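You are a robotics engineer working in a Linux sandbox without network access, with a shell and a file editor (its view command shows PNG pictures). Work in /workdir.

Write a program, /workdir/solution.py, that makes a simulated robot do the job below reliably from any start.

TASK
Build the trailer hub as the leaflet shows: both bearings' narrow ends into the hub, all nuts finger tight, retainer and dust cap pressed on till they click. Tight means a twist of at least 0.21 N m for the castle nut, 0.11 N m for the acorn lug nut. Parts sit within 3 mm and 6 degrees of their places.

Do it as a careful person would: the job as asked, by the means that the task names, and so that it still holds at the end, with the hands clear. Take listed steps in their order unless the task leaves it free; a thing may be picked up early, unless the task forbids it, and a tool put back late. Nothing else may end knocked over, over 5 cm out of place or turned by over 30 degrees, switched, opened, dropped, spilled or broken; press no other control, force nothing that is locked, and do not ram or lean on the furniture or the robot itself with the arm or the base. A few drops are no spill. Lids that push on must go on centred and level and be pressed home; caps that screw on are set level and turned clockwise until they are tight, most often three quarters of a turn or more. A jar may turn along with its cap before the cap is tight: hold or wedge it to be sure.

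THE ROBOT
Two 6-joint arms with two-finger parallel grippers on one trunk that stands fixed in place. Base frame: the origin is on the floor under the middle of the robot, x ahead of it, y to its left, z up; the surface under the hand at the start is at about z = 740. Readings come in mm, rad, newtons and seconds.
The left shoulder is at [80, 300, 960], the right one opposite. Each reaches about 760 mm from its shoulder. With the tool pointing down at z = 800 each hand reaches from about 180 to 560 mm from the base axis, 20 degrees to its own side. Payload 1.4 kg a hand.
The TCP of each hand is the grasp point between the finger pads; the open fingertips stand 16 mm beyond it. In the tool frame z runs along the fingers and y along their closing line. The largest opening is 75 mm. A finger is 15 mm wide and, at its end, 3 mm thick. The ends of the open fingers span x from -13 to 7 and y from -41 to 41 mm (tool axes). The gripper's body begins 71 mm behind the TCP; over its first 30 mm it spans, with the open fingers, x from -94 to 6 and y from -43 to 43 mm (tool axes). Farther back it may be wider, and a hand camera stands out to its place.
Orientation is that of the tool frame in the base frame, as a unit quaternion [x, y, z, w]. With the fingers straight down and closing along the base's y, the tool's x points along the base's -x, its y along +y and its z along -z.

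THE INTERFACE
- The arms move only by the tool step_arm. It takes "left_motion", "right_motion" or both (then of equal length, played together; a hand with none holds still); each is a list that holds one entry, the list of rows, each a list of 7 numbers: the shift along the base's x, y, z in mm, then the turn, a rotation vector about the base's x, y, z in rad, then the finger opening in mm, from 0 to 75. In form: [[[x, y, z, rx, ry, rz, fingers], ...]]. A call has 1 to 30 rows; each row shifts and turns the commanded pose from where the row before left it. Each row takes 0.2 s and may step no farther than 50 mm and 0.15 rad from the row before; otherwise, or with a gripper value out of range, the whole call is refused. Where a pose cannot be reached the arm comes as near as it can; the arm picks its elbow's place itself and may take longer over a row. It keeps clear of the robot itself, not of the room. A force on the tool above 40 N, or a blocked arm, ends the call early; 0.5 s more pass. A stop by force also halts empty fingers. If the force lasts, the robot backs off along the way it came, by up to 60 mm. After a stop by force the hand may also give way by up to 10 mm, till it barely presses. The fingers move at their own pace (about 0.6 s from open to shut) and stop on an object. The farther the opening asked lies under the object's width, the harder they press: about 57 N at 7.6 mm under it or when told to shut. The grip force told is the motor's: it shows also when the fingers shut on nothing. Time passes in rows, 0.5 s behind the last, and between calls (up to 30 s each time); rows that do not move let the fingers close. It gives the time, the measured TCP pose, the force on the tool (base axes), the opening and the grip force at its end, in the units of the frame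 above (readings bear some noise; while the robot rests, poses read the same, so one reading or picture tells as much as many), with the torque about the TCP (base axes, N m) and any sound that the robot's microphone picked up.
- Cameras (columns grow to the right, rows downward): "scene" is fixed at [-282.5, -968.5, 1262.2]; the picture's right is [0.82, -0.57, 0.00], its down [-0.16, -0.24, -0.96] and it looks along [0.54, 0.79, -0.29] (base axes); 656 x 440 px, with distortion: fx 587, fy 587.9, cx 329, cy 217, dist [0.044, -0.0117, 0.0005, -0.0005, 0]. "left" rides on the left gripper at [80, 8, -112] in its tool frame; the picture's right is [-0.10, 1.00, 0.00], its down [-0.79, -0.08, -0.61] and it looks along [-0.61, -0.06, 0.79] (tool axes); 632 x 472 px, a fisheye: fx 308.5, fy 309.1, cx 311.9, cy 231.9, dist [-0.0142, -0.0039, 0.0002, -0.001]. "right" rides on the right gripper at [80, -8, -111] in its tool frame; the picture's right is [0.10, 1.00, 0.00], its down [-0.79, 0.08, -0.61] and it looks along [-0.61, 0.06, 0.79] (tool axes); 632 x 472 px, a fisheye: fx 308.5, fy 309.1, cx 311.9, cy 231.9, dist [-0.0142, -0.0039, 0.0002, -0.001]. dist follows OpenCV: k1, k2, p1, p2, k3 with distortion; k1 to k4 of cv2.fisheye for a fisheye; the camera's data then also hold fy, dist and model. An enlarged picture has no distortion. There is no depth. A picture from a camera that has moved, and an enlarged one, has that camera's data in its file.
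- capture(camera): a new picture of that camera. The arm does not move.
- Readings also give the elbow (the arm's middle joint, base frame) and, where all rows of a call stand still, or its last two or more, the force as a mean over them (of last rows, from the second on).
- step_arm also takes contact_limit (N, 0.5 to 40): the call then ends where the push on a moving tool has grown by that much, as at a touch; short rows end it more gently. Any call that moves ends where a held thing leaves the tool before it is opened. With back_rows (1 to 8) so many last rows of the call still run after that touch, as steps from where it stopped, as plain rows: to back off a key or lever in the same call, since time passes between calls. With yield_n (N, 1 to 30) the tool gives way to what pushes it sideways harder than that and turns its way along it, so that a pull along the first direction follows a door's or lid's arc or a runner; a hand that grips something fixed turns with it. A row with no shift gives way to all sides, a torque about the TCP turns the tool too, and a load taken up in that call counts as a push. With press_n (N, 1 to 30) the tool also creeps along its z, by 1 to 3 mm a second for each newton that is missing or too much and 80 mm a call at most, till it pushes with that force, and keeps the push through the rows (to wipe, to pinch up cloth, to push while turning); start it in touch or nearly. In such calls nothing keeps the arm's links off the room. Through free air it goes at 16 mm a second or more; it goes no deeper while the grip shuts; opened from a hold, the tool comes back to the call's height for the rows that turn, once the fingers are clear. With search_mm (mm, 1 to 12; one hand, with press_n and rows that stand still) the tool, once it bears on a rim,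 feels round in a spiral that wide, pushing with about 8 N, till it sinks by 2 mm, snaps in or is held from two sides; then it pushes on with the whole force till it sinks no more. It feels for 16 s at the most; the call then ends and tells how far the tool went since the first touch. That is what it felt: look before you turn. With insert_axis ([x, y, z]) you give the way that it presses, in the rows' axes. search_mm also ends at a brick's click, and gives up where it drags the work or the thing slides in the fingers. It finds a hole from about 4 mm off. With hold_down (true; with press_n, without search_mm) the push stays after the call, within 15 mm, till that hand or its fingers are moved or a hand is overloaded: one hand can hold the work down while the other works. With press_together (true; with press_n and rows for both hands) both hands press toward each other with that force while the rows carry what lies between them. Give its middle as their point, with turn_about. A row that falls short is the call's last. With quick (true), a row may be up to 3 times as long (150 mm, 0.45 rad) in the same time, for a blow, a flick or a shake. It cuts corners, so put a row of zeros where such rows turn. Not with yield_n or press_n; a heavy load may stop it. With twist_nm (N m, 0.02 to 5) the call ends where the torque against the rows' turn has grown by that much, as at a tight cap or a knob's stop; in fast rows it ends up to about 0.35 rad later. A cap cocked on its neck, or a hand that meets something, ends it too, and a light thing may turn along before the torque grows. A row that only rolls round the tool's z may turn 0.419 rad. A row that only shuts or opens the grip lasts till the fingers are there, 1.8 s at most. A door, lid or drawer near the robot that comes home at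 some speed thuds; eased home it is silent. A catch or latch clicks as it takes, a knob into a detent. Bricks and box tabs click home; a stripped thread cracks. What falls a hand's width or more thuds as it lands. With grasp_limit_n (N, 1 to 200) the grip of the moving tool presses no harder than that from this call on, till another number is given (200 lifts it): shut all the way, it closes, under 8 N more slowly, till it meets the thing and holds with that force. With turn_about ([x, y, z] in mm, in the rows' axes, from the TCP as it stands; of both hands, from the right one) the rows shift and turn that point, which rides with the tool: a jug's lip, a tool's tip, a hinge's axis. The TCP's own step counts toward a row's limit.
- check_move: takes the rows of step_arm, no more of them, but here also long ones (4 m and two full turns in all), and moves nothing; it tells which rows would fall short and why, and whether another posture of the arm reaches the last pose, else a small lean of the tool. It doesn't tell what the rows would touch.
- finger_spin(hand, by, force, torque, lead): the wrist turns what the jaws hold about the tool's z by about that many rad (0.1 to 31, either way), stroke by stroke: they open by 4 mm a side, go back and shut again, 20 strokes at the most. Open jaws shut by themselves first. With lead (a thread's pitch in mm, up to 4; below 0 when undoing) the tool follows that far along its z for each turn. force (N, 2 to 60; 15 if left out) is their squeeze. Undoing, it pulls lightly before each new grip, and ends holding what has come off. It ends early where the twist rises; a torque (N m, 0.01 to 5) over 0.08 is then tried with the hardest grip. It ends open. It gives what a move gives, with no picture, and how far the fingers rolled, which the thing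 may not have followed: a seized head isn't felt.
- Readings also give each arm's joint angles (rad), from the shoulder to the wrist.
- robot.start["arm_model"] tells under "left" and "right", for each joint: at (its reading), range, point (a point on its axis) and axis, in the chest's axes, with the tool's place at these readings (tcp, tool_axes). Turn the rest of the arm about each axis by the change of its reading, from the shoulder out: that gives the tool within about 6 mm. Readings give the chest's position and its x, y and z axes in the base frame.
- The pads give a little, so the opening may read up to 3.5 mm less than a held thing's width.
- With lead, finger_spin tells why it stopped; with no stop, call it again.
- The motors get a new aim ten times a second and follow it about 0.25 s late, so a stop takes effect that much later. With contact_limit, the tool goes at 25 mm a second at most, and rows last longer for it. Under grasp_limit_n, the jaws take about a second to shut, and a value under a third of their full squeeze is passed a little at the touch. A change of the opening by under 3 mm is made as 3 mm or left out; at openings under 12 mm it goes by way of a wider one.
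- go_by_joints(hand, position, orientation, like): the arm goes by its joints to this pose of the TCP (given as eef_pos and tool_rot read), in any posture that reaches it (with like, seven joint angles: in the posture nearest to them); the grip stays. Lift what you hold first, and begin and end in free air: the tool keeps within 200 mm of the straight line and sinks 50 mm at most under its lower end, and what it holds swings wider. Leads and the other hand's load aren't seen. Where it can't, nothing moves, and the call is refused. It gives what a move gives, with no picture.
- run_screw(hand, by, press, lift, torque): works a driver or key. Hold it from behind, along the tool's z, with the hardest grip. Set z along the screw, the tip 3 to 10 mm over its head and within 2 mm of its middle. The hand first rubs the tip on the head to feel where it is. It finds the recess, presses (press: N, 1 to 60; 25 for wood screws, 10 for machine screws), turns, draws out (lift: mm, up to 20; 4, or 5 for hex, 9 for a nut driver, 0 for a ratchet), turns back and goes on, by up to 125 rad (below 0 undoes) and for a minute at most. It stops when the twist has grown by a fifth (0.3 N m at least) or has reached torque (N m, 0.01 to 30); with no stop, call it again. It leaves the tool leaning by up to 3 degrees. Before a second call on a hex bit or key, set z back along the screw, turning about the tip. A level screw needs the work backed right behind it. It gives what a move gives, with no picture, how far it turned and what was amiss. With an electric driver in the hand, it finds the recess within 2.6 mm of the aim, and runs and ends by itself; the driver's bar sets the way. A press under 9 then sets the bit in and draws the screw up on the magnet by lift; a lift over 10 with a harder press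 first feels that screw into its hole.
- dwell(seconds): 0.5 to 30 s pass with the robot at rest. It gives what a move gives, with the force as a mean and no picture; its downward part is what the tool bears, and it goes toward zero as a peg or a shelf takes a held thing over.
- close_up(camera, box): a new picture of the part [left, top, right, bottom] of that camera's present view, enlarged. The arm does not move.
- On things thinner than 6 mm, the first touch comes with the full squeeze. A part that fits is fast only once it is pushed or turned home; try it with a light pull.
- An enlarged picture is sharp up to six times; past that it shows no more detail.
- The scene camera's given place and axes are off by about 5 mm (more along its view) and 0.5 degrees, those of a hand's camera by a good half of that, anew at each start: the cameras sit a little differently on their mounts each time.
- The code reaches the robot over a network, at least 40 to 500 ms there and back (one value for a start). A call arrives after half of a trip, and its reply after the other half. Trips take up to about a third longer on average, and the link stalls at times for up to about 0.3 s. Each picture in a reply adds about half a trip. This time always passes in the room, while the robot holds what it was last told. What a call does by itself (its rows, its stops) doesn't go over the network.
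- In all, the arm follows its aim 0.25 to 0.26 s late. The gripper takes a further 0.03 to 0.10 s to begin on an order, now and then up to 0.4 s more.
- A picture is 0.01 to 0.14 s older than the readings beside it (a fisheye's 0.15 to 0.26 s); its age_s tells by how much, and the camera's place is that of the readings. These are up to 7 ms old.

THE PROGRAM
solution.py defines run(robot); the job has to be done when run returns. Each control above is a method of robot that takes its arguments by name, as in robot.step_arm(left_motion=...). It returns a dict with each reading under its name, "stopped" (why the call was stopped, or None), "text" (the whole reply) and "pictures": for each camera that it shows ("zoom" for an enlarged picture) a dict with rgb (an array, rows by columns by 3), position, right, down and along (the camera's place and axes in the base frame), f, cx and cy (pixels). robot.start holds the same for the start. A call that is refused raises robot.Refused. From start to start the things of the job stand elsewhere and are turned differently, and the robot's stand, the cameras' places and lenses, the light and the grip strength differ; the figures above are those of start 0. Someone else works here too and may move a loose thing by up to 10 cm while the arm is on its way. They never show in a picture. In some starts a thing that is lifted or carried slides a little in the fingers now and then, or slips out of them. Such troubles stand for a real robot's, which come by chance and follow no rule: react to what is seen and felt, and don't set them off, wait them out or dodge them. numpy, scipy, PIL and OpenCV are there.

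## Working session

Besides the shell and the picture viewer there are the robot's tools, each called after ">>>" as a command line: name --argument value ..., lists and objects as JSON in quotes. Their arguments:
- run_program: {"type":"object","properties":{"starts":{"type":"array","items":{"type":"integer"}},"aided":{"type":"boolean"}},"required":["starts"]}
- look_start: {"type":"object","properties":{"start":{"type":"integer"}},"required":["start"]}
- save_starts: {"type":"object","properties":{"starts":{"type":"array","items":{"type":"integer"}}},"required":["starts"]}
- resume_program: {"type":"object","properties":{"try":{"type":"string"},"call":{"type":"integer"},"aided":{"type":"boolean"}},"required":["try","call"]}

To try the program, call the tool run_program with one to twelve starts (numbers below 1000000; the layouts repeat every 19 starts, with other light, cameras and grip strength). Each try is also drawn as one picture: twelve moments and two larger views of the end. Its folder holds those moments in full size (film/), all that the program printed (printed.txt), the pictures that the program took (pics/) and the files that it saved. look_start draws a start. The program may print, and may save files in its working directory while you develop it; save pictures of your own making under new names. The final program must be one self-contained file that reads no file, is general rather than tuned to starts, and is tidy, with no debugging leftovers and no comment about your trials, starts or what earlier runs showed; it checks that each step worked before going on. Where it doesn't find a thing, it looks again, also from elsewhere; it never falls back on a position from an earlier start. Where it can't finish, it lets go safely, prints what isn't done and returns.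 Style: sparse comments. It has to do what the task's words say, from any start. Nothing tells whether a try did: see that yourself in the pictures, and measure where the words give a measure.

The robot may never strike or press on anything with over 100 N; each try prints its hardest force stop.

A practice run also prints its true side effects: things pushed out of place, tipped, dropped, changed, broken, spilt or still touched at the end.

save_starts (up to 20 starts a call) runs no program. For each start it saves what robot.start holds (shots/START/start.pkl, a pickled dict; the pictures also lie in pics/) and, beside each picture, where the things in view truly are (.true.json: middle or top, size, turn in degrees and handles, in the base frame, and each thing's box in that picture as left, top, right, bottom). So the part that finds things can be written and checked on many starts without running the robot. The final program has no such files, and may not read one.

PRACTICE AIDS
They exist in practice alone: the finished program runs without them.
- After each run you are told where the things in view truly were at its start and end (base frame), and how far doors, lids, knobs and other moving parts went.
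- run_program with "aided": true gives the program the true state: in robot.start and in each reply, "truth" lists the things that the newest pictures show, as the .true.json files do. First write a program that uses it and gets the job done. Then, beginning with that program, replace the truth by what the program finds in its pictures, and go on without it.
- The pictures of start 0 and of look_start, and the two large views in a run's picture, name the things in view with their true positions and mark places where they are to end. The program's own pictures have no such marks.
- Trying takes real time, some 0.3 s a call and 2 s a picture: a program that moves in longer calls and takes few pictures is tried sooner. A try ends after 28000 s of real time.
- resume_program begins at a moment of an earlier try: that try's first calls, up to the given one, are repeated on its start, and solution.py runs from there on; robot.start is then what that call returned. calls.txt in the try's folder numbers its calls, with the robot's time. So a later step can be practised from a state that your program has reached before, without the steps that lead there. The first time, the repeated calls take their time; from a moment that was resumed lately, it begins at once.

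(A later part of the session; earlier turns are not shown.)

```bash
        postures = np.array([[inverse(hand.side, tool.shifted(h * Z)) for h in (0, 10, 25, 45)] for tool in tools])
        rooms = self.room(hand, postures.reshape(-1, 6), opening, [thing], laden=False).reshape(-1, 4)
        return [(comfort(q) + 2 * abs(tool.R[2, 1]) + 0.25 * max(0, 9 - room[1:].min()), tool)
                for tool, q, room in zip(tools, postures, rooms) if room[0] > 0.2 and room[1:].min() > 1.5]

    @staticmethod
    def gape(thing):
        kind = thing.kind
        return min(75.0, GAPE + (2 * kind.radius if kind.sides == 6 and abs(thing.pose.axis[2]) < 0.6 else kind.width))

    def screens(self, hand):
        """What hides a part of the view: the fingers and what they hold."""
        return [(fingers(hand.width), hand.pose)] + ([(hand.held.kind.shape, hand.part)] if hand.held else [])

    def see(self, hand, thing, reach, picture=None, others=()):
        """The pose of a thing that lies within reach mm of its believed place."""
        kind = thing.kind
        picture = picture or hand.look((thing.centre, kind.span + reach + 10))
        ray = unit(thing.centre - picture.pose.p)
        poses = kind.spins(thing.pose)
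        if abs(thing.pose.axis[2]) < 0.6:
            poses += [thing.pose.turned(about(2, a), thing.centre) for a in (-0.2, 0.2)]
        guesses = [pose.shifted(ray * depth) for pose in poses for depth in ((0, -8, 8) if reach > 8 else (0,))]
        pose, score = locate(picture, kind, guesses, reach, (4, 0.06), [*self.screens(hand), *others])
        log('  see', kind.name, pose and (pose.p - thing.pose.p, round(angle(pose.axis, Z) / DEGREE, 1)), score)  #dev
        if score < 0.4:
            raise Missing(kind.name)
        return kind.nearest(pose, thing.pose)

    def feel(self, hand, picture, others=()):
        """Measure anew how the held thing sits in the fingers."""
        kind = hand.held.kind
        if kind is seal and hand.width < 45:
            squash = hand.width / 50
            kind = Kind(kind.name, [Squashed(SEAL[0], (1.3 - 0.3 * squash, squash, 1))], 27, kind.height)
            across = unit(np.cross(hand.hold.axis, np.cross(Y, hand.hold.axis)))
            hand.hold = Pose(hand.hold.p, np.c_[np.cross(across, hand.hold.axis), across, hand.hold.axis])
        others, guess = [self.screens(hand)[0], *others], hand.part
        pose, score = locate(picture, kind, kind.spins(guess) if kind is hub else [guess], 5, (3, 0.08), others)
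        if score < 0.5:
            tipped = [guess.turned(turn(hand.pose.R[:, 1] * a), hand.pose @ PINCH) for a in np.arange(-0.6, 0.7, 0.15)]
            pose, score = max((pose, score), locate(picture, kind, tipped, 12, (3, 0.08), others), key=lambda fit: fit[1])
        if score < 0.3:
            raise Trouble("cannot make out the " + kind.name)
        hold = hand.pose.inv @ kind.nearest(pose, guess)
        log('  feel', kind.name, hold.p - hand.hold.p, rotvec(swing(hand.hold.axis, hold.axis)) / DEGREE, score, 'w', hand.width)  #dev
        hand.hold = hold

    @staticmethod
    def grasped(hand, kind):
        if kind is seal:
            return hand.reply[hand.name + "_gripper_force"] > 0.8
        return 0.8 * kind.width - 2 < hand.width < 2 * kind.radius + 2

    def take(self, hand, thing, choices):
        """Pick a thing up by the best of the grasps that choices(thing) offers."""
        kind = thing.kind
        self.make_way(hand)
        tool = min(choices(thing), key=lambda choice: choice[0])[1]
        for _ in range(3):
            hand.opening = self.gape(thing)
            self.travel(hand, tool.shifted(45 * Z))
            self.take_bearings(hand, thing, self.see(hand, thing, 24))
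            options = [(cost + 3 * angle(other.R[:, 0], tool.R[:, 0]), other) for cost, other in choices(thing)]
            if not options:
                raise Trouble("no free grasp")
            before, tool = tool, min(options, key=lambda choice: choice[0])[1]
            if np.linalg.norm(rotvec(tool.R @ before.R.T)) < 0.4:
                break
        else:
            raise Trouble("no steady grasp")
        hold = tool.inv @ thing.pose
        hand.line(tool.shifted(14 * Z))
        seen = self.see(hand, thing, 7)
        if angle(seen.axis, thing.pose.axis) < 4 * DEGREE and abs(seen.axis[2]) > 0.6:
            seen = seen.turned(swing(seen.axis, thing.pose.axis), seen @ (kind.middle * Z))
        tool = seen @ hold.inv
        hand.line(tool.shifted(1.5 * Z), step=6)
        hand.settle(tool, weights=(0.6, 0.6, 1), rounds=3)
        if kind is washer and thing.pose.p[2] < self.ground(thing.centre) + 4:
            self.touch_down(hand, PINCH, 6)
        log('  gripping, miss', hand.pose.inv @ tool.p)  #dev
        hand.grip(34 if kind is seal else 0, 30 if kind is cap else 200)
        hand.held, hand.hold = thing, hand.pose.inv @ seen
        hand.line(hand.pose.shifted(40 * Z), step=12)
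        log('  lifted', kind.name, 'w', hand.width, hand.reply[hand.name + '_gripper_force'])  #dev
        if not self.grasped(hand, kind):
            raise Trouble("missed the " + kind.name)
        self.feel(hand, hand.look((hand.part @ (kind.middle * Z), kind.span + 18)))

    def take_bearings(self, hand, thing, seen):
        """Make the hand's reckoning agree with the known place of a thing that it sees from near by."""
        kind, centre = thing.kind, seen @ (thing.kind.middle * Z)
        known = thing.centre.copy()
        if np.linalg.norm(centre[:2] - known[:2]) > 16:
            known[:2] = centre[:2]
        hand.register(centre, known)
        for level in (Z, -Z):
            if angle(seen.axis, level) < 4 * DEGREE:
                seen = seen.turned(swing(seen.axis, level), centre)
        thing.pose = seen.shifted(known - centre)

    @staticmethod
    def touch_down(hand, point, most, step=4.0):
        """Go down gently till something bears."""
        for _ in range(int(most / step) + 1):
            height = (hand.pose @ point)[2]
            hand.dip(step, point, 1.0)
            if height - (hand.pose @ point)[2] < 0.4 * step:
                break
        hand.relax()

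    @staticmethod
    def let_go(hand, rise=45):
        thing, hand.held = hand.held, None
        thing.pose = hand.pose @ hand.hold
        hand.grip(min(75, max(hand.width, thing.kind.width) + 9))
        hand.line(hand.pose.shifted(rise * Z), step=12)

    def free_spots(self, thing):
        """Places with nothing near, on the bare table or the bare board."""
        spots = np.array([(x, y, self.ground(np.array([x, y, 0]))) for x in range(270, 560, 22) for y in range(-160, 520, 22)])
        solids = [s for s in self.solids(self.left, [thing]) if s[7] < TABLE + 130]
        reach, free = thing.kind.span + 20, []
        for spot in spots[np.linalg.norm(spots[:, :2] - self.stand.pose.p[:2], axis=1) > 125 + thing.kind.span]:
            ring = [(x, y, 0) for x, y in polygon(reach - 8, 8)] + spot
            higher = [s for s in solids if s[8] > spot[2] + 1]
            clear = min(gaps(np.array([[[*spot[:2], min(s[8], spot[2] + 60), 0]]]), [s])[0] for s in higher)
            if clear > reach and all(self.ground(p) == spot[2] for p in ring):
                free.append((spot, clear))
        return free

    def setting(self, hand, hold, rest):
        """The best (cost, tool pose) to set a held thing down as rest lies, turned about its axis at will."""
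        kind, best = rest.kind, None
        lying, hold = abs(rest.pose.axis[2]) < 0.6, self.squared(hold)
        for spin in range(0, 360, 180 if lying else 30):
            tool = kind.posed(rest.centre, rest.pose.axis, spin * DEGREE) @ hold.inv
            postures = np.array([inverse(hand.side, tool.shifted(h * Z)) for h in (2, 40)])
            if tool.R[2, 2] < -0.55 and ease(postures).min() > 0.05 and (not best or comfort(postures) < best[0]):
                low, high = self.room(hand, postures, self.gape(rest), [rest], laden=False)
                if low > -1 and high > 10:
                    best = comfort(postures), tool
        return best

    @staticmethod
    def squared(hold):
        """The same hold with the thing's y as near as can be to the closing line."""
        across = unit(Y - hold.axis * hold.axis[1])
        return Pose(hold.p, np.c_[np.cross(across, hold.axis), across, hold.axis])

    def restage(self, thing, worth):
        """Move a thing, with either hand, to a free place and a way of lying that worth(thing) rates best."""
        kind, up = thing.kind, thing.pose.axis[2]
        spots = sorted(self.free_spots(thing), key=lambda free: self.random.uniform(0, 60) - min(free[1], 70)
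                       + 0.4 * abs(np.linalg.norm(free[0][:2] - shoulder(1)[:2]) - 390)
                       + 0.25 * np.linalg.norm(free[0] - thing.centre))
        rests = []
        for spot, _ in spots[:24]:
            toward = bearing_of(shoulder(1) - spot) + self.random.uniform(-0.7, 0.7)
            level = np.array([math.cos(toward), math.sin(toward), 0])
            for axis in [Z] if up > 0.6 else [Z, level] if up > -0.6 else [level, -Z]:
                rest = Thing(kind, kind.posed(spot + kind.rise(axis) * Z, axis, np.pi / 6))
                self.things[self.things.index(thing)] = rest
                rests.append((worth(rest) + len(rests) / 30, rest))
                self.things[self.things.index(rest)] = thing
        rests.sort(key=lambda rest: rest[0])

        def best_setting(hand, hold):
            fits = ((value, self.setting(hand, hold, rest)) for value, rest in rests)
            found = list(itertools.islice(((value + fit[0], fit[1]) for value, fit in fits if fit), 3))
            return min(found, key=lambda fit: fit[0]) if found else None

        def choices(hand):
            settings, options = {}, []
            for cost, tool in self.grasps(hand, thing):
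                hold = tool.inv @ thing.pose
                lean = lean_of(hold)
                if lean not in settings:
                    settings[lean] = best_setting(hand, hold)
                if settings[lean]:
                    options.append((cost + settings[lean][0] + angle(tool.axis, -Z), tool))
            return options

        plans = [(min(cost for cost, _ in options), hand) for hand in self.hands for options in [choices(hand)] if options]
        if not plans:
            raise Trouble("cannot move the " + kind.name)
        hand = min(plans, key=lambda plan: plan[0])[1]
        log('restage', kind.name, thing.centre, [(c, h.name) for c, h in plans], 'rests', [round(r[0], 1) for r in rests[:6]])  #dev
        self.take(hand, thing, lambda _: choices(hand))
        plan = best_setting(hand, hand.hold)
        if not plan:
            raise Trouble("nowhere to put the " + kind.name)
        self.put(hand, plan[1])

    def put(self, hand, tool):
        thing = hand.held
        self.travel(hand, tool.shifted(35 * Z))
        hand.line(tool.shifted(8 * Z), step=10)
        self.touch_down(hand, hand.hold.p, 24)
        self.let_go(hand)
        seen = self.see(hand, thing, 12)
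        centre = seen @ (thing.kind.middle * Z)
        thing.pose = seen.shifted((self.ground(centre) + thing.kind.rise(seen.axis) - centre[2]) * Z)
        log('  put', thing.kind.name, thing.centre, thing.pose.axis)  #dev


E
cat > src/8_fit.py <<'E'
# ---------------------------------------------------------------- putting the parts on

class Step:
    """How a part goes on, in heights of its lower face: where it meets a rim, is let go and ends."""

    def __init__(self, kind, mouth, low, seat, lean=12, over=164.0, twist=0.0):
        self.kind, self.mouth, self.low, self.seat = kind, mouth, low, seat
        self.lean, self.over, self.twist, self.stud = lean, over, twist, None


STEPS = [Step(seal, 67.8, 58.5, 57.4, lean=-15), Step(inner, 130.9, 80, 67.8), Step(hub, None, 59, 57.5, over=167),
         Step(outer, 130.9, 124.5, 117.7), Step(washer, 149.3, 139, 132.2), Step(castle, 149.3, 144.5, 135, twist=0.36),
         Step(retainer, 151.3, 142, 138.3, over=168), Step(cap, 132.5, 129.7, 128.5, over=168),
         *(Step(lug, 128, 123, 109.8, over=150, twist=0.24) for _ in STUDS)]
GAP = 3.0
PITCH = 1.5
HEADINGS = np.arange(36) * 10 * DEGREE


def runs(free):
    """For each of a ring of places, how many free ones follow it downward and upward."""
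    twice = np.r_[free, free].astype(int)
    count = lambda row: int(np.cumprod(row[1:len(free)]).sum())
    return [(count(twice[i + len(free)::-1]), count(twice[i:])) for i in range(len(free))]


class Assembly(Handling):
    def base(self, step, hub_pose=None):
        """The pose, at the table's level, of the axis that a step's part goes on."""
        if step.kind is not lug and hub_pose is None:
            return self.stand.pose
        offset = STUDS[step.stud] * [1, 1, 0] if step.kind is lug else np.zeros(3)
        return (hub_pose or self.hub.pose) @ Pose(offset - 57.5 * Z)

    def sight(self, hand, step, picture):
        """The step's axis as a picture shows it."""
        others = self.screens(hand) + [(t.kind.shape, t.pose) for t in self.mounted if t is not self.hub]
        if not self.hub:
            pose = self.sight_stand(hand, picture, 8, others)
            log('  stand', pose and pose @ (130 * Z) - self.stand.pose @ (130 * Z))  #dev
            if pose is None:
                raise Trouble("cannot make out the stand")
            return pose
        others = [(STAND[4:5], self.stand.pose)] + others[:2 if hand.held else 1] + [
            (t.kind.shape, t.pose) for t in self.mounted if t.kind in (castle, retainer, cap, lug)]
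        ray = unit(self.hub.centre - picture.pose.p)
        pose, score = locate(picture, hub, [self.hub.pose.shifted(ray * d) for d in (0, -5, 5)], 8, (6, 0.04), others)
        if score < 0.65:
            pose, score = locate(picture, hub, hub.spins(self.hub.pose), 12, (6, 0.04), others, tries=4)
        if score < 0.4:
            raise Trouble("cannot make out the hub")
        pose = hub.nearest(pose, self.hub.pose)
        spun = about(2, bearing_of(pose.R[:, 0]) - bearing_of(self.hub.pose.R[:, 0]))
        log('  hub', pose @ (90 * Z) - self.hub.pose @ (90 * Z), 'tilt', angle(pose.axis, Z) / DEGREE, 'spun', rotvec(spun)[2] / DEGREE, score)  #dev
        for thing in self.mounted:
            if thing.kind in (hub, lug):
                thing.pose = thing.pose.turned(spun, self.stand.pose.p)
        return self.base(step, pose)

    def view_of_work(self, hand, step):
        spots = [(self.hub.pose @ (55 * Z), 85) if self.hub else (self.stand.pose @ ((step.mouth or 70) * 0.6 * Z), 100)]
        if hand.held:
            spots.append((hand.part @ (step.kind.middle * Z), step.kind.span + 10))
        return hand.look(*spots)

    def headings(self, hand, step, hold, heights, opening):
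        """The postures, at some heights, that hold a part on its axis at each heading, and which of them are free."""
        base, hold = Pose(self.base(step).p), self.squared(hold)
        tools = [[base @ Pose(h * Z, about(2, heading)) @ hold.inv for h in heights] for heading in HEADINGS]
        postures = np.array([[inverse(hand.side, tool) for tool in column] for column in tools])
        free = ease(postures).min(1) > 0.04
        if free.any():
            rooms = self.room(hand, postures[free].reshape(-1, 6), opening, laden=False)
            free[free] = rooms.reshape(-1, len(heights)).min(1) > 0.8
        return postures, free

    def approach(self, hand, step, hold):
        """The best (cost, tool pose) from which to bring a part down, held so."""
        postures, free = self.headings(hand, step, hold, (step.over, (step.over + step.low) / 2, step.low), step.kind.width + 6)
        screens = [t for t in self.mounted if t.kind is cap]
        options = []
        for q, ok, (down, up) in zip(postures, free, runs(free)):
            eye = forward(hand.side, q[-1]) @ hand.mount.p
            mouth = self.base(step) @ [[0, 0, step.low + 6]]
            if ok and not any(CAP[0].hides(t.pose.inv @ mouth, t.pose.inv @ eye)[0] for t in screens):
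                options.append((comfort(q) + 0.3 * max(0, 3 - min(down, up)), forward(hand.side, q[0])))
        return min(options, key=lambda option: option[0]) if options else None

    def mountable(self, step):
        """A function that lists, for a thing, the left hand's grasps with which it can go on."""
        @functools.lru_cache(None)
        def cost_of(lean):
            if abs(lean) > 50 or (step.kind is hub and not 0 <= lean <= 25):
                return None
            R = tool_axes(0, lean * DEGREE)
            found = self.approach(self.left, step, Pose(max(step.kind.pinch, 7) * Z - R @ PINCH, R).inv)
            return found and found[0] + abs(lean - step.lean) / 16

        return lambda thing: [(cost + cost_of(lean_of(tool.inv @ thing.pose)), tool)
                              for cost, tool in self.grasps(self.left, thing, lambda lean: cost_of(lean) is not None)]

    def align(self, hand, step, height, aside=0.0, tolerance=0.9):
        """Bring the held part level and on its axis, as far over a height as the shoulder will then lower it."""
        for attempt in range(5):
            picture = self.view_of_work(hand, step)
            self.feel(hand, picture)
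            part, target = hand.part, self.sight(hand, step, picture)
            place = target @ (height * Z) - GAP * hand.drift(hand.hold.p)[:3] + aside * unit(hand.pose.R[:, 0] * [1, 1, 0])
            miss, tilt = part.p - place, angle(part.axis, target.axis)
            log('  align', miss, tilt / DEGREE); import devtools; devtools.compare(hand, step, target)  #dev
            if np.linalg.norm(miss[:2]) < tolerance + 0.15 * attempt and abs(miss[2]) < 2 and tilt < 1.8 * DEGREE:
                break
            goal = Pose(place, swing(part.axis, target.axis) @ part.R) @ hand.hold.inv
            if np.linalg.norm(miss) > 3 or tilt > 2 * DEGREE:
                hand.line(goal, step=10)
            hand.settle(goal, hand.hold.p, rounds=3)
        return target

    @staticmethod
    def height(hand, target):
        return (target.inv @ hand.part.p)[2]

    def wriggle(self, hand, wobble):
        """Turn the held part to and fro and round a small spiral, bearing on it lightly, so that it finds its way."""
        start, pivot = hand.pose, hand.part.p
        sweep_ = np.linspace(0, 1, 17)[1:]
        for extent in (0.4, 0.25, 0.12, 0.0):
            poses = [start.turned(about(2, -extent * math.sin(2 * np.pi * t)), pivot)
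                     .shifted(wobble * math.sin(np.pi * t) * np.array([math.cos(12 * t), math.sin(12 * t), 0])) for t in sweep_]
            postures = np.array([inverse(hand.side, pose) for pose in poses])
            rooms = self.room(hand, np.vstack([hand.q, postures]), hand.width, laden=False)
            if ease(postures).min() > -0.02 and rooms.min() > min(rooms[0], 3) - wobble - 0.5:
                break
        hand.follow(postures, rest=1, force=-4 * Z)

    def sink(self, hand, target, height, stride):
        """Lower the held part along its axis to a height; tells whether it got there."""
        catches = 0
        for _ in range(40):
            before = self.height(hand, target)
            depth = min(stride, before - height + 1.5)
            if before < height + 0.5 or catches > 2:
                break
            if stride < 5:
                hand.dip(depth, hand.hold.p)
            else:
                hand.line(Pose(target @ ((before - depth) * Z), hand.part.R) @ hand.hold.inv, step=6, rest=1)
            log('  sink', target.inv @ hand.part.p, hand.force)  #dev
            if before - self.height(hand, target) < 0.4 * depth:
                catches += 1
                self.wriggle(hand, 1.2 * catches)
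                log('  wriggled', target.inv @ hand.part.p, hand.force)  #dev
        hand.relax()
        return self.height(hand, target) < height + 0.5

    def enter(self, hand, step):
        """Feed the held part in past its rim; where it will not go, try a little to either side."""
        depth = min(6.0, step.mouth - step.low)
        for aside in (0, -1.6, 1.6, -3, 3):
            target = self.align(hand, step, step.mouth, aside)
            hand.dip(self.height(hand, target) - step.mouth + 1, hand.hold.p)
            self.sink(hand, target, step.mouth - depth, 3.5)
            picture = self.view_of_work(hand, step)
            self.feel(hand, picture)
            target = self.sight(hand, step, picture)
            height = self.height_seen(hand.part, step.kind, target, picture)
            log('  entered', target.inv @ hand.part.p, 'height', height, 'tilt', angle(hand.part.axis, target.axis) / DEGREE); import devtools; devtools.compare(hand, step, target)  #dev
            if height < step.mouth - 0.6 * depth and angle(hand.part.axis, target.axis) < 8 * DEGREE:
                return target
            hand.line(hand.pose.shifted((step.mouth + GAP + 1 - min(height, step.mouth)) * Z), step=4)
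        raise Trouble("the " + step.kind.name + " will not go on")

    @staticmethod
    def height_seen(pose, kind, target, picture):
        """The height of a part on an axis, by its line of sight more than by its apparent size."""
        centre, ray = target.inv @ (pose @ (kind.middle * Z)), unit(pose.p - picture.pose.p) @ target.R
        slide = -(centre[:2] @ ray[:2]) / (ray[:2] @ ray[:2] + 0.3)
        return centre[2] + slide * ray[2] - kind.middle

    def bring_on(self, step):
        hand = self.left
        plan = self.approach(hand, step, hand.hold)
        if not plan:
            raise Trouble("held badly")
        self.travel(hand, plan[1])
        if step.kind is hub:
            self.feel(hand, hand.look((hand.part @ (50 * Z), 90)))
            target = self.stand.pose
            goal = Pose(target @ (155 * Z), swing(hand.part.axis, Z) @ hand.part.R) @ hand.hold.inv
            hand.line(goal, step=8)
            hand.settle(goal, hand.hold.p, rounds=3)
        else:
            top = 151.5 if step.kind is cap else 149.3
            if step.kind is not lug and step.mouth < top - 5:
                target = self.align(hand, step, top, tolerance=2.2)
                if not self.sink(hand, target, step.mouth + GAP + 3, 16):
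                    raise Trouble("caught on the spindle")
            target = self.enter(hand, step)
        if step.low < (step.mouth or 200) - 7 and not self.sink(hand, target, step.low, 14 if step.kind in (hub, inner) else 3.5):
            if self.height(hand, target) > step.low + 4 and step.kind in (hub, seal):
                raise Trouble("caught on the spindle")

    def wrench_grasps(self, step):
        """A hold on a nut, and the first and last heading between which the hand can turn it."""
        best = None
        for lean in np.arange(-20, 46, 10) * DEGREE:
            R = tool_axes(0, lean)
            hold = Pose((step.kind.pinch + 1) * Z - R @ PINCH, R).inv
            postures, free = self.headings(self.left, step, hold, (step.seat, step.low), step.kind.width + 15)
            for i, (down, _) in enumerate(runs(free)):
                worth = min(down, 20) - abs(lean / DEGREE - 8) / 8 - comfort(postures[i]) - comfort(postures[i - down])
                if free[i] and down >= 4 and (not best or worth > best[0]):
                    best = worth, hold, HEADINGS[i], min(down, 24) * 10 * DEGREE
        if not best:
            raise Trouble("no room to turn the " + step.kind.name)
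        log('  wrench', lean_of(best[1]), best[2] / DEGREE, best[3] / DEGREE)  #dev
        return best[1:]

    def stroke(self, hand, sweep_, squeeze, twist, pace=0.135):
        """Shut the fingers on a nut and turn it clockwise; tells how far, and whether the twist stopped it."""
        start, pivot = hand.pose, hand.part.p
        postures = [inverse(hand.side, start.turned(about(2, -a), pivot).shifted(-a * PITCH / 2 / np.pi * Z))
                    for a in np.linspace(0, sweep_, int(sweep_ / pace) + 2)[1:]]
        hand.opening, stopped = 0.0, False
        try:
            hand.follow(postures, wait=5, rest=1, force=-1.5 * Z, grasp_limit_n=squeeze, twist_nm=twist)
        except Trouble as trouble:
            if "torque" not in str(trouble):
                raise
            stopped = True
        turned = -np.sum(wrapped(np.diff([0, -sweep_ / 2, rotvec(hand.pose.R @ start.R.T)[2]])))
        log('  stroke', turned / DEGREE, stopped, 'w', hand.width, 'drift', hand.part.p - pivot, hand.reply['left_ft_torque']); import devtools; devtools.tell(hand, 'nut', 'wheel hub', above=830)  #dev
        return turned, stopped

    def screw(self, step, nut):
        """Run a started nut down, stroke by stroke, and tighten it."""
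        hand, kind = self.left, step.kind
        hold, first, span = self.wrench_grasps(step)
        hand.hold = self.squared(hand.hold)
        free = self.headings(hand, step, hand.hold, (step.low,), kind.width + 8)[1]
        room = runs(free)[round(bearing_of(hand.part.R[:, 0]) / DEGREE / 10) % 36][0]
        if room > 1:
            self.stroke(hand, min(room - 1, 12) * 10 * DEGREE, 200, 0.15)
        self.let_go(hand, 25)
        nut.pose, near, stiff = Pose(self.base(step) @ (step.low * Z)), False, 0
        for _ in range(60):
            for attempt in range(3):
                heading = first - (first - bearing_of(nut.pose.R[:, 0]) + 0.05) % (np.pi / 3) + 0.05
                goal = Pose(nut.pose.p, about(2, heading)) @ hold.inv
                hand.opening = kind.width + 15
                if not near:
                    self.travel(hand, goal.shifted(22 * Z))
                elif attempt == 0:
                    back = (heading - bearing_of((hand.pose @ hold).R[:, 0])) % (2 * np.pi)
                    hand.follow([inverse(hand.side, goal.turned(about(2, -a), nut.pose.p))
                                 for a in np.linspace(back, 0, int(back / 0.25) + 2)[1:]], wait=3, quick=True, grasp_limit_n=200)
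                else:
                    hand.line(goal, step=8)
                seen = self.see(hand, nut, 8, others=[(t.kind.shape, t.pose) for t in self.mounted if t.kind is cap])
                near, nut.pose = True, Pose(seen.p, about(2, bearing_of(seen.R[:, 0])))
                miss = (hand.pose @ hold).inv @ nut.pose
                spin = (bearing_of(miss.R[:, 0]) + np.pi / 6) % (np.pi / 3) - np.pi / 6
                log('  regrip', miss.p, spin / DEGREE)  #dev
                if (abs(miss.p) < (3, 3.5, 3)).all() and abs(spin) < 0.2:
                    break
            hand.hold, sweep_ = hand.pose.inv @ nut.pose, min(np.pi, span - (first - heading))
            if sweep_ > np.pi / 3:
                sweep_ -= sweep_ % (np.pi / 3) - 0.02
            if stiff:
                turned, stopped = self.stroke(hand, min(sweep_, 0.7), 200, step.twist, 0.03)
            else:
                turned, stopped = self.stroke(hand, sweep_, 15, 0.15)
            nut.pose = Pose(nut.pose.p - turned * PITCH / 2 / np.pi * Z, about(2, -turned) @ nut.pose.R)
            if stiff and stopped and abs(hand.width - kind.width) < 2.5:
                hand.held = nut
                return self.let_go(hand, 30)
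            stiff = stopped
        raise Trouble("the " + kind.name + " does not come tight")

    def press_home(self, step, thing):
        """Press on a part with the fingertips till it clicks."""
        hand, tip = self.left, np.array([2.0, 0, 16])
        top = step.seat + step.kind.height
        options = [self.approach(hand, Step(step.kind, None, top + 3, 0, over=top + 20), Pose(-R @ tip, R).inv)
                   for R in (tool_axes(0, lean * DEGREE) for lean in (0, 10, 20, 30))]
        tool = min(((plan[0] + 0.5 * k, plan[1]) for k, plan in enumerate(options) if plan), key=lambda plan: plan[0])[1]
        hand.opening = 25.0 if step.kind is retainer else 13.0
        self.travel(hand, tool)
        target = self.sight(hand, step, self.view_of_work(hand, step))
        goal = Pose(target @ (top * Z) - 5 * hand.drift(tip)[:3] - tool.R @ tip, tool.R)
        hand.line(goal, step=8)
        hand.settle(goal, tip, rounds=3)
        self.touch_down(hand, tip, 10)
        hand.heard = []
        try:
            for force in (10, 18, 25, 31, 36):
                hand.push(force, tip)
                log('  push', force, target.inv @ (hand.pose @ tip), hand.force, hand.heard)  #dev
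                if hand.heard:
                    break
        except Trouble:
            pass
        hand.relax()
        hand.line(hand.pose.shifted(25 * Z), step=10)
        return bool(hand.heard)


E
sed -i 's/^import itertools/import functools\nimport itertools/' src/1_geometry.py
cat >> dev/devtools.py <<'E'
def truth_of(hand):
    return getattr(hand,'truth',None) or []
def tell(hand,*names,above=0):
    T=[t for t in hand.reply.get('truth') or [] if any(n in t['name'] for n in names) and t['centre'][2]>above]
    if T: log('     truth',*['%s %s y%d t%d;'%(t['name'][-8:],t['centre'],t['yaw'],t['tilt']) for t in T])
def compare(hand,step,target):
    key={'inner bearing':'bearing','outer bearing':'bearing','hub':'wheel hub'}.get(step.kind.name,step.kind.name)
    c=hand.part@np.array([0,0,step.kind.middle]); T=[t for t in truth_of(hand) if key in t['name']]
    if not T: return
    t=min(T,key=lambda t:np.linalg.norm(np.array(t['centre'])-c)); H=[(t['centre'],t['yaw']) for t in truth_of(hand) if 'wheel hub' in t['name']]
    log('     cmp',step.kind.name,'rel',c-target.p,'true',t['centre'],'tilt',t['tilt'],'hub',H,'toolx',hand.pose.R[:,0])
E
python3 - <<'E'
def sub(f,a,b):
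    s=open(f).read(); assert a in s,(f,a); open(f,'w').write(s.replace(a,b))
f='dev/aid.py'
sub(f,"load=h.load,",""); sub(f,"h.offsets,h.load,h.mount","h.offsets,_,h.mount")
sub(f,"    return B\n","    B.hub=next((t for t in B.mounted if t.kind is hub),None)\n    B.board=Thing(board,Pose(*S['board'])) if S.get('board') else None\n    return B\n")
sub(f,"v=1)","v=1,board=B.board and (B.board.pose.p,B.board.pose.R))")
E
cat > dev/x14.py <<'E'
from aid import *
import devtools
def lying(c,yaw): 
    a=np.array([math.cos(yaw*DEGREE),math.sin(yaw*DEGREE),0]); return Thing(lug,lug.posed(np.array(c,float),a,np.pi/6*0))
def run(robot):
    robot=Counter(robot); B=restore(robot,'/workdir/runs/037_start2/capabove.state',Assembly); h=B.left
    B.board=Thing(board,Pose([344,-54,740],about(2,-94*DEGREE))); B.hub.pose=Pose(B.stand.pose@(57.5*Z),about(2,yaw(B.hub.pose.R)))
    for t,z in zip(B.mounted,(57.4,67.8,57.5,117.7,132.2,135,138.3)):
        if t is not B.hub: t.pose=B.stand.pose@Pose(z*Z)
    log([t.kind.name for t in B.mounted],[(t.kind.name,t.centre) for t in B.things])
    h.hold=h.hold.shifted(X); step=STEPS[7]; t=h.held
    B.bring_on(step); B.let_go(h,30); B.things.remove(t); t.pose=B.stand.pose@Pose(128.5*Z); B.mounted.append(t)
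    log('click',B.press_home(step,t)); B.view_of_work(h,step); tell(vars(h),'cap')
    B.things=[]
    for c in ([307,220,750],[484,-12,750],[235,117,750],[536,165,750],[432,-216,750]):
        c=np.array(c,float); hand=h if c[1]>-100 else B.right; B.make_way(hand); hand.opening=75
        B.travel(hand,next(g for g in (B.viewpoint(hand,c,d,s*DEGREE) for d in (260,300,340) for s in (35,20,45,10)) if B.usable(hand,g)))
        gs=[lug.posed(c,about(2,a)@X,0) for a in np.arange(24)*np.pi/12]
        p,s=locate(hand.look((c,50)),lug,gs,20,(4,.1),B.screens(hand),tries=5); t=Thing(lug,p); log(t.centre,p.axis,s)
        t.pose=p.shifted((750-t.centre[2])*Z); B.things.append(t)
    save(B,'lugs')
E
python3 build.py dev/x14.py && python3 -c "
import sys; sys.path.insert(0,'dev')
from lib import *
print(forward(1,PARKED).p, forward(1,PARKED).axis, lean_of(Pose(R=tool_axes(0,.5)).inv))"
```

```text
[ 340.96  453.34 1173.83] [ 0.73  0.4  -0.55] 30
```

>>> resume_program --try "037_start2" --call 361 --aided true

```text
start 2: the program ran to its end; ended at 701 s after 46 calls; force stops 0; side effects: none; picture: runs/041_start2/film.png
truly, at the start (base frame, mm): hub grease seal middle [244.0, 370.0, 745.0], turned -85.0 degrees; tapered hub bearing middle [337.0, -32.0, 757.0], turned -138.0 degrees; alloy wheel hub middle [392.0, 498.0, 777.0], turned 173.0 degrees; tapered hub bearing middle [266.0, -113.0, 757.0], turned -94.0 degrees; spindle washer middle [350.0, -130.0, 759.0], turned -94.0 degrees; castle nut middle [294.0, 305.0, 748.0], turned 57.0 degrees; nut retainer middle [568.0, -88.0, 747.0], turned 147.0 degrees; hub dust cap middle [252.0, 497.0, 758.0], turned 118.0 degrees; acorn lug nut middle [307.0, 225.0, 750.0], turned 170.0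 degrees; acorn lug nut middle [437.0, -206.0, 750.0], turned 149.0 degrees; acorn lug nut middle [486.0, -3.0, 750.0], turned -9.0 degrees; acorn lug nut middle [235.0, 125.0, 750.0], turned -42.0 degrees; acorn lug nut middle [533.0, 172.0, 750.0], turned 120.0 degrees; hub parts board middle [347.0, -44.0, 749.0], turned -94.0 degrees; leaflet middle [707.0, 279.0, 873.0], turned -93.0 degrees
truly, at the end (base frame, mm): alloy wheel hub middle [400.0, 250.0, 834.0], turned 110.0 degrees; tapered hub bearing middle [400.0, 250.0, 864.0], turned -34.0 degrees; spindle washer middle [400.0, 250.0, 872.0], turned -110.0 degrees; castle nut middle [400.0, 250.0, 882.0], turned 58.0 degrees; nut retainer middle [400.0, 250.0, 885.0], turned 169.0 degrees; hub dust cap middle [400.0, 249.0, 885.0], turned 70.0 degrees; acorn lug nut middle [307.0, 225.0, 750.0], turned 170.0 degrees; acorn lug nut middle [437.0, -206.0, 750.0], turned 149.0 degrees; acorn lug nut middle [486.0, -3.0, 750.0], turned -9.0 degrees; acorn lug nut middle [235.0, 125.0, 750.0], turned -42.0 degrees; acorn lug nut middle [533.0, 172.0, 750.0], turned 120.0 degrees; hub parts board middle [347.0, -44.0, 749.0], turned -94.0 degrees
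```

```bash
cd /workdir; ls; ls runs | tail -5; cat runs/041_start2/log.txt | tail -60
```

```text
build.py
dev
m.sh
pics
raw.sh
runs
shots
solution.py
src
start0
037_start2
038_start2
039_start0
040_start2
041_start2
 637.7    ! ["left joints allow a turn about the tool's z of: [2.094, -2.094]"]
 637.7    settle [ 1.43  0.1   0.63  0.09 -0.27  0.  ] [ 0.   -3.77  0.   -3.83  0.   -5.8 ]
 638.8    ! ["left joints allow a turn about the tool's z of: [2.094, -2.094]"]
 638.8    settle [-0.62  0.06  0.47  0.07  0.1  -0.01] [ 0.   -2.75 -0.    3.16  0.    0.  ]
 640.0    ! ["left joints allow a turn about the tool's z of: [2.094, -2.094]"]
 640.0    settle [-0.24 -0.01  0.14  0.07  0.1  -0.01] [0. 0. 0. 0. 0. 0.]
 640.0   feel dust cap [ 0.08  0.04 -0.15] [-0.05  0.02  0.01] 0.70 w 47.70
 640.0   hub [-1.06 -0.97  0.76] tilt 0.13 spun 0.06 0.88
 640.0   align [-0.39 -0.78 -0.43] 0.10
 640.0      cmp dust cap rel [  0.17  -0.62 153.07] true [399.0, 249.0, 891.0] tilt 0 hub [([399.0, 250.0, 834.0], 110.0)] toolx [-0.97  0.18 -0.17]
 642.1    ! ["left joints allow a turn about the tool's z of: [2.094, -2.094]"]
 643.6    ! ["left joints allow a turn about the tool's z of: [2.094, -2.094]"]
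 643.6   sink [ -0.64  -0.89 131.02] [-2.2  0.2  3.9]
 648.5    ! ["left joints allow a turn about the tool's z of: [2.094, -2.094]"]
 648.5   wriggled [ -1.86  -1.25 129.13] [-1.7  0.7  3. ]
 649.4    ! ["left joints allow a turn about the tool's z of: [2.094, -2.094]"]
 649.4   feel dust cap [-0.31 -0.12  0.03] [ 0.14 -0.64 -0.02] 0.72 w 47.70
 649.4   hub [ 0.17 -1.83  0.5 ] tilt 0.27 spun 0.00 0.91
 649.4   entered [  0.05  -0.45 129.7 ] height 129.85 tilt 0.15
 649.4      cmp dust cap rel [ -0.24   0.76 147.69] true [400.0, 250.0, 886.0] tilt 0 hub [([400.0, 250.0, 834.0], 110.0)] toolx [-0.97  0.16 -0.17]
 651.2    ! ["left joints allow a turn about the tool's z of: [2.094, -2.094]"]
 652.9    ! ["left joints allow a turn about the tool's z of: [2.094, -2.094]"]
 652.9   travel left [403.95 241.34 940.36] attempts 0 n 10
 655.0    ! ["left joints allow a turn about the tool's z of: [2.094, -2.094]"]
 655.0   hub [-2.18 -0.63  0.24] tilt 0.19 spun -0.09 0.93
 657.0    ! ["left joints allow a turn about the tool's z of: [2.094, -2.094]"]
 657.0    settle [-0.37  0.38  0.38  0.04  0.18 -0.02] [ 0.   -1.79  0.    2.15  0.   -5.41]
 658.1    ! ["left joints allow a turn about the tool's z of: [2.094, -2.094]"]
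 658.1    settle [ 0.53  0.13 -0.04  0.02  0.09  0.03] [0. 0. 0. 0. 0. 0.]
 659.6    ! ["left joints allow a turn about the tool's z of: [2.094, -2.094]"]
 661.1    ! ["left joints allow a turn about the tool's z of: [2.094, -2.094]"]
 662.0    ! ["left joints allow a turn about the tool's z of: [2.094, -2.094]"]
 663.5    ! ["left joints allow a turn about the tool's z of: [2.094, -2.094]"]
 663.5   push 10 [  0.37  -1.26 166.46] [ 3.1 -0.8 13.9] []
 665.0    ! ["left joints allow a turn about the tool's z of: [2.094, -2.094]", 'heard: snap']
 665.0   push 18 [  0.35  -1.27 164.77] [ 1.7 -0.3 20.6] ['heard: snap']
 665.8    ! ["left joints allow a turn about the tool's z of: [2.094, -2.094]"]
 667.5    ! ["left joints allow a turn about the tool's z of: [2.094, -2.094]"]
 667.5 click True
 667.5    truth hub dust cap [400.0, 249.0, 885.0] yaw 70.00 tilt 0 [867.0, 903.0]
 667.5   travel right [ 340.96 -453.34 1173.83] attempts 0 n 16
 671.6    ! ["right joints allow a turn about the tool's z of: [1.92, -2.269]"]
 671.6   travel left [294.64 212.23 891.86] attempts 2 n 31
 675.9    ! ["left joints allow a turn about the tool's z of: [2.269, -2.094]"]
 675.9 [306.92 217.42 753.18] [ 0.23  0.97 -0.09] 0.37
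 675.9   travel left [440.5   6.1 884.6] attempts 2 n 42
 681.7    ! ["left joints allow a turn about the tool's z of: [2.094, -2.094]"]
 681.7 [482.82 -19.34 752.56] [-0.23 -0.97 -0.04] 0.48
 681.7   travel left [237.55  98.12 891.33] attempts 0 n 29
 686.5    ! ["left joints allow a turn about the tool's z of: [2.094, -2.094]"]
 686.5 [228.85 117.63 750.38] [-0.7  -0.71 -0.  ] 0.40
 686.5   travel left [488.92 166.71 884.6 ] attempts 6 n 25
 690.6    ! ["left joints allow a turn about the tool's z of: [2.094, -2.094]"]
 690.6 [535.25 159.49 751.04] [ 0.88  0.47 -0.03] 0.46
 690.6   travel left [ 340.96  453.34 1173.83] attempts 0 n 41
 696.4    ! ["left joints allow a turn about the tool's z of: [2.094, -2.094]"]
 696.4   travel right [ 390.08 -218.71  877.  ] attempts 0 n 30
 700.5    ! ["right joints allow a turn about the tool's z of: [1.92, -2.269]"]
 700.5 [ 423.01 -220.69  751.59] [-0.53 -0.83  0.14] 0.43
 700.5 SAVED lugs after call 46
```

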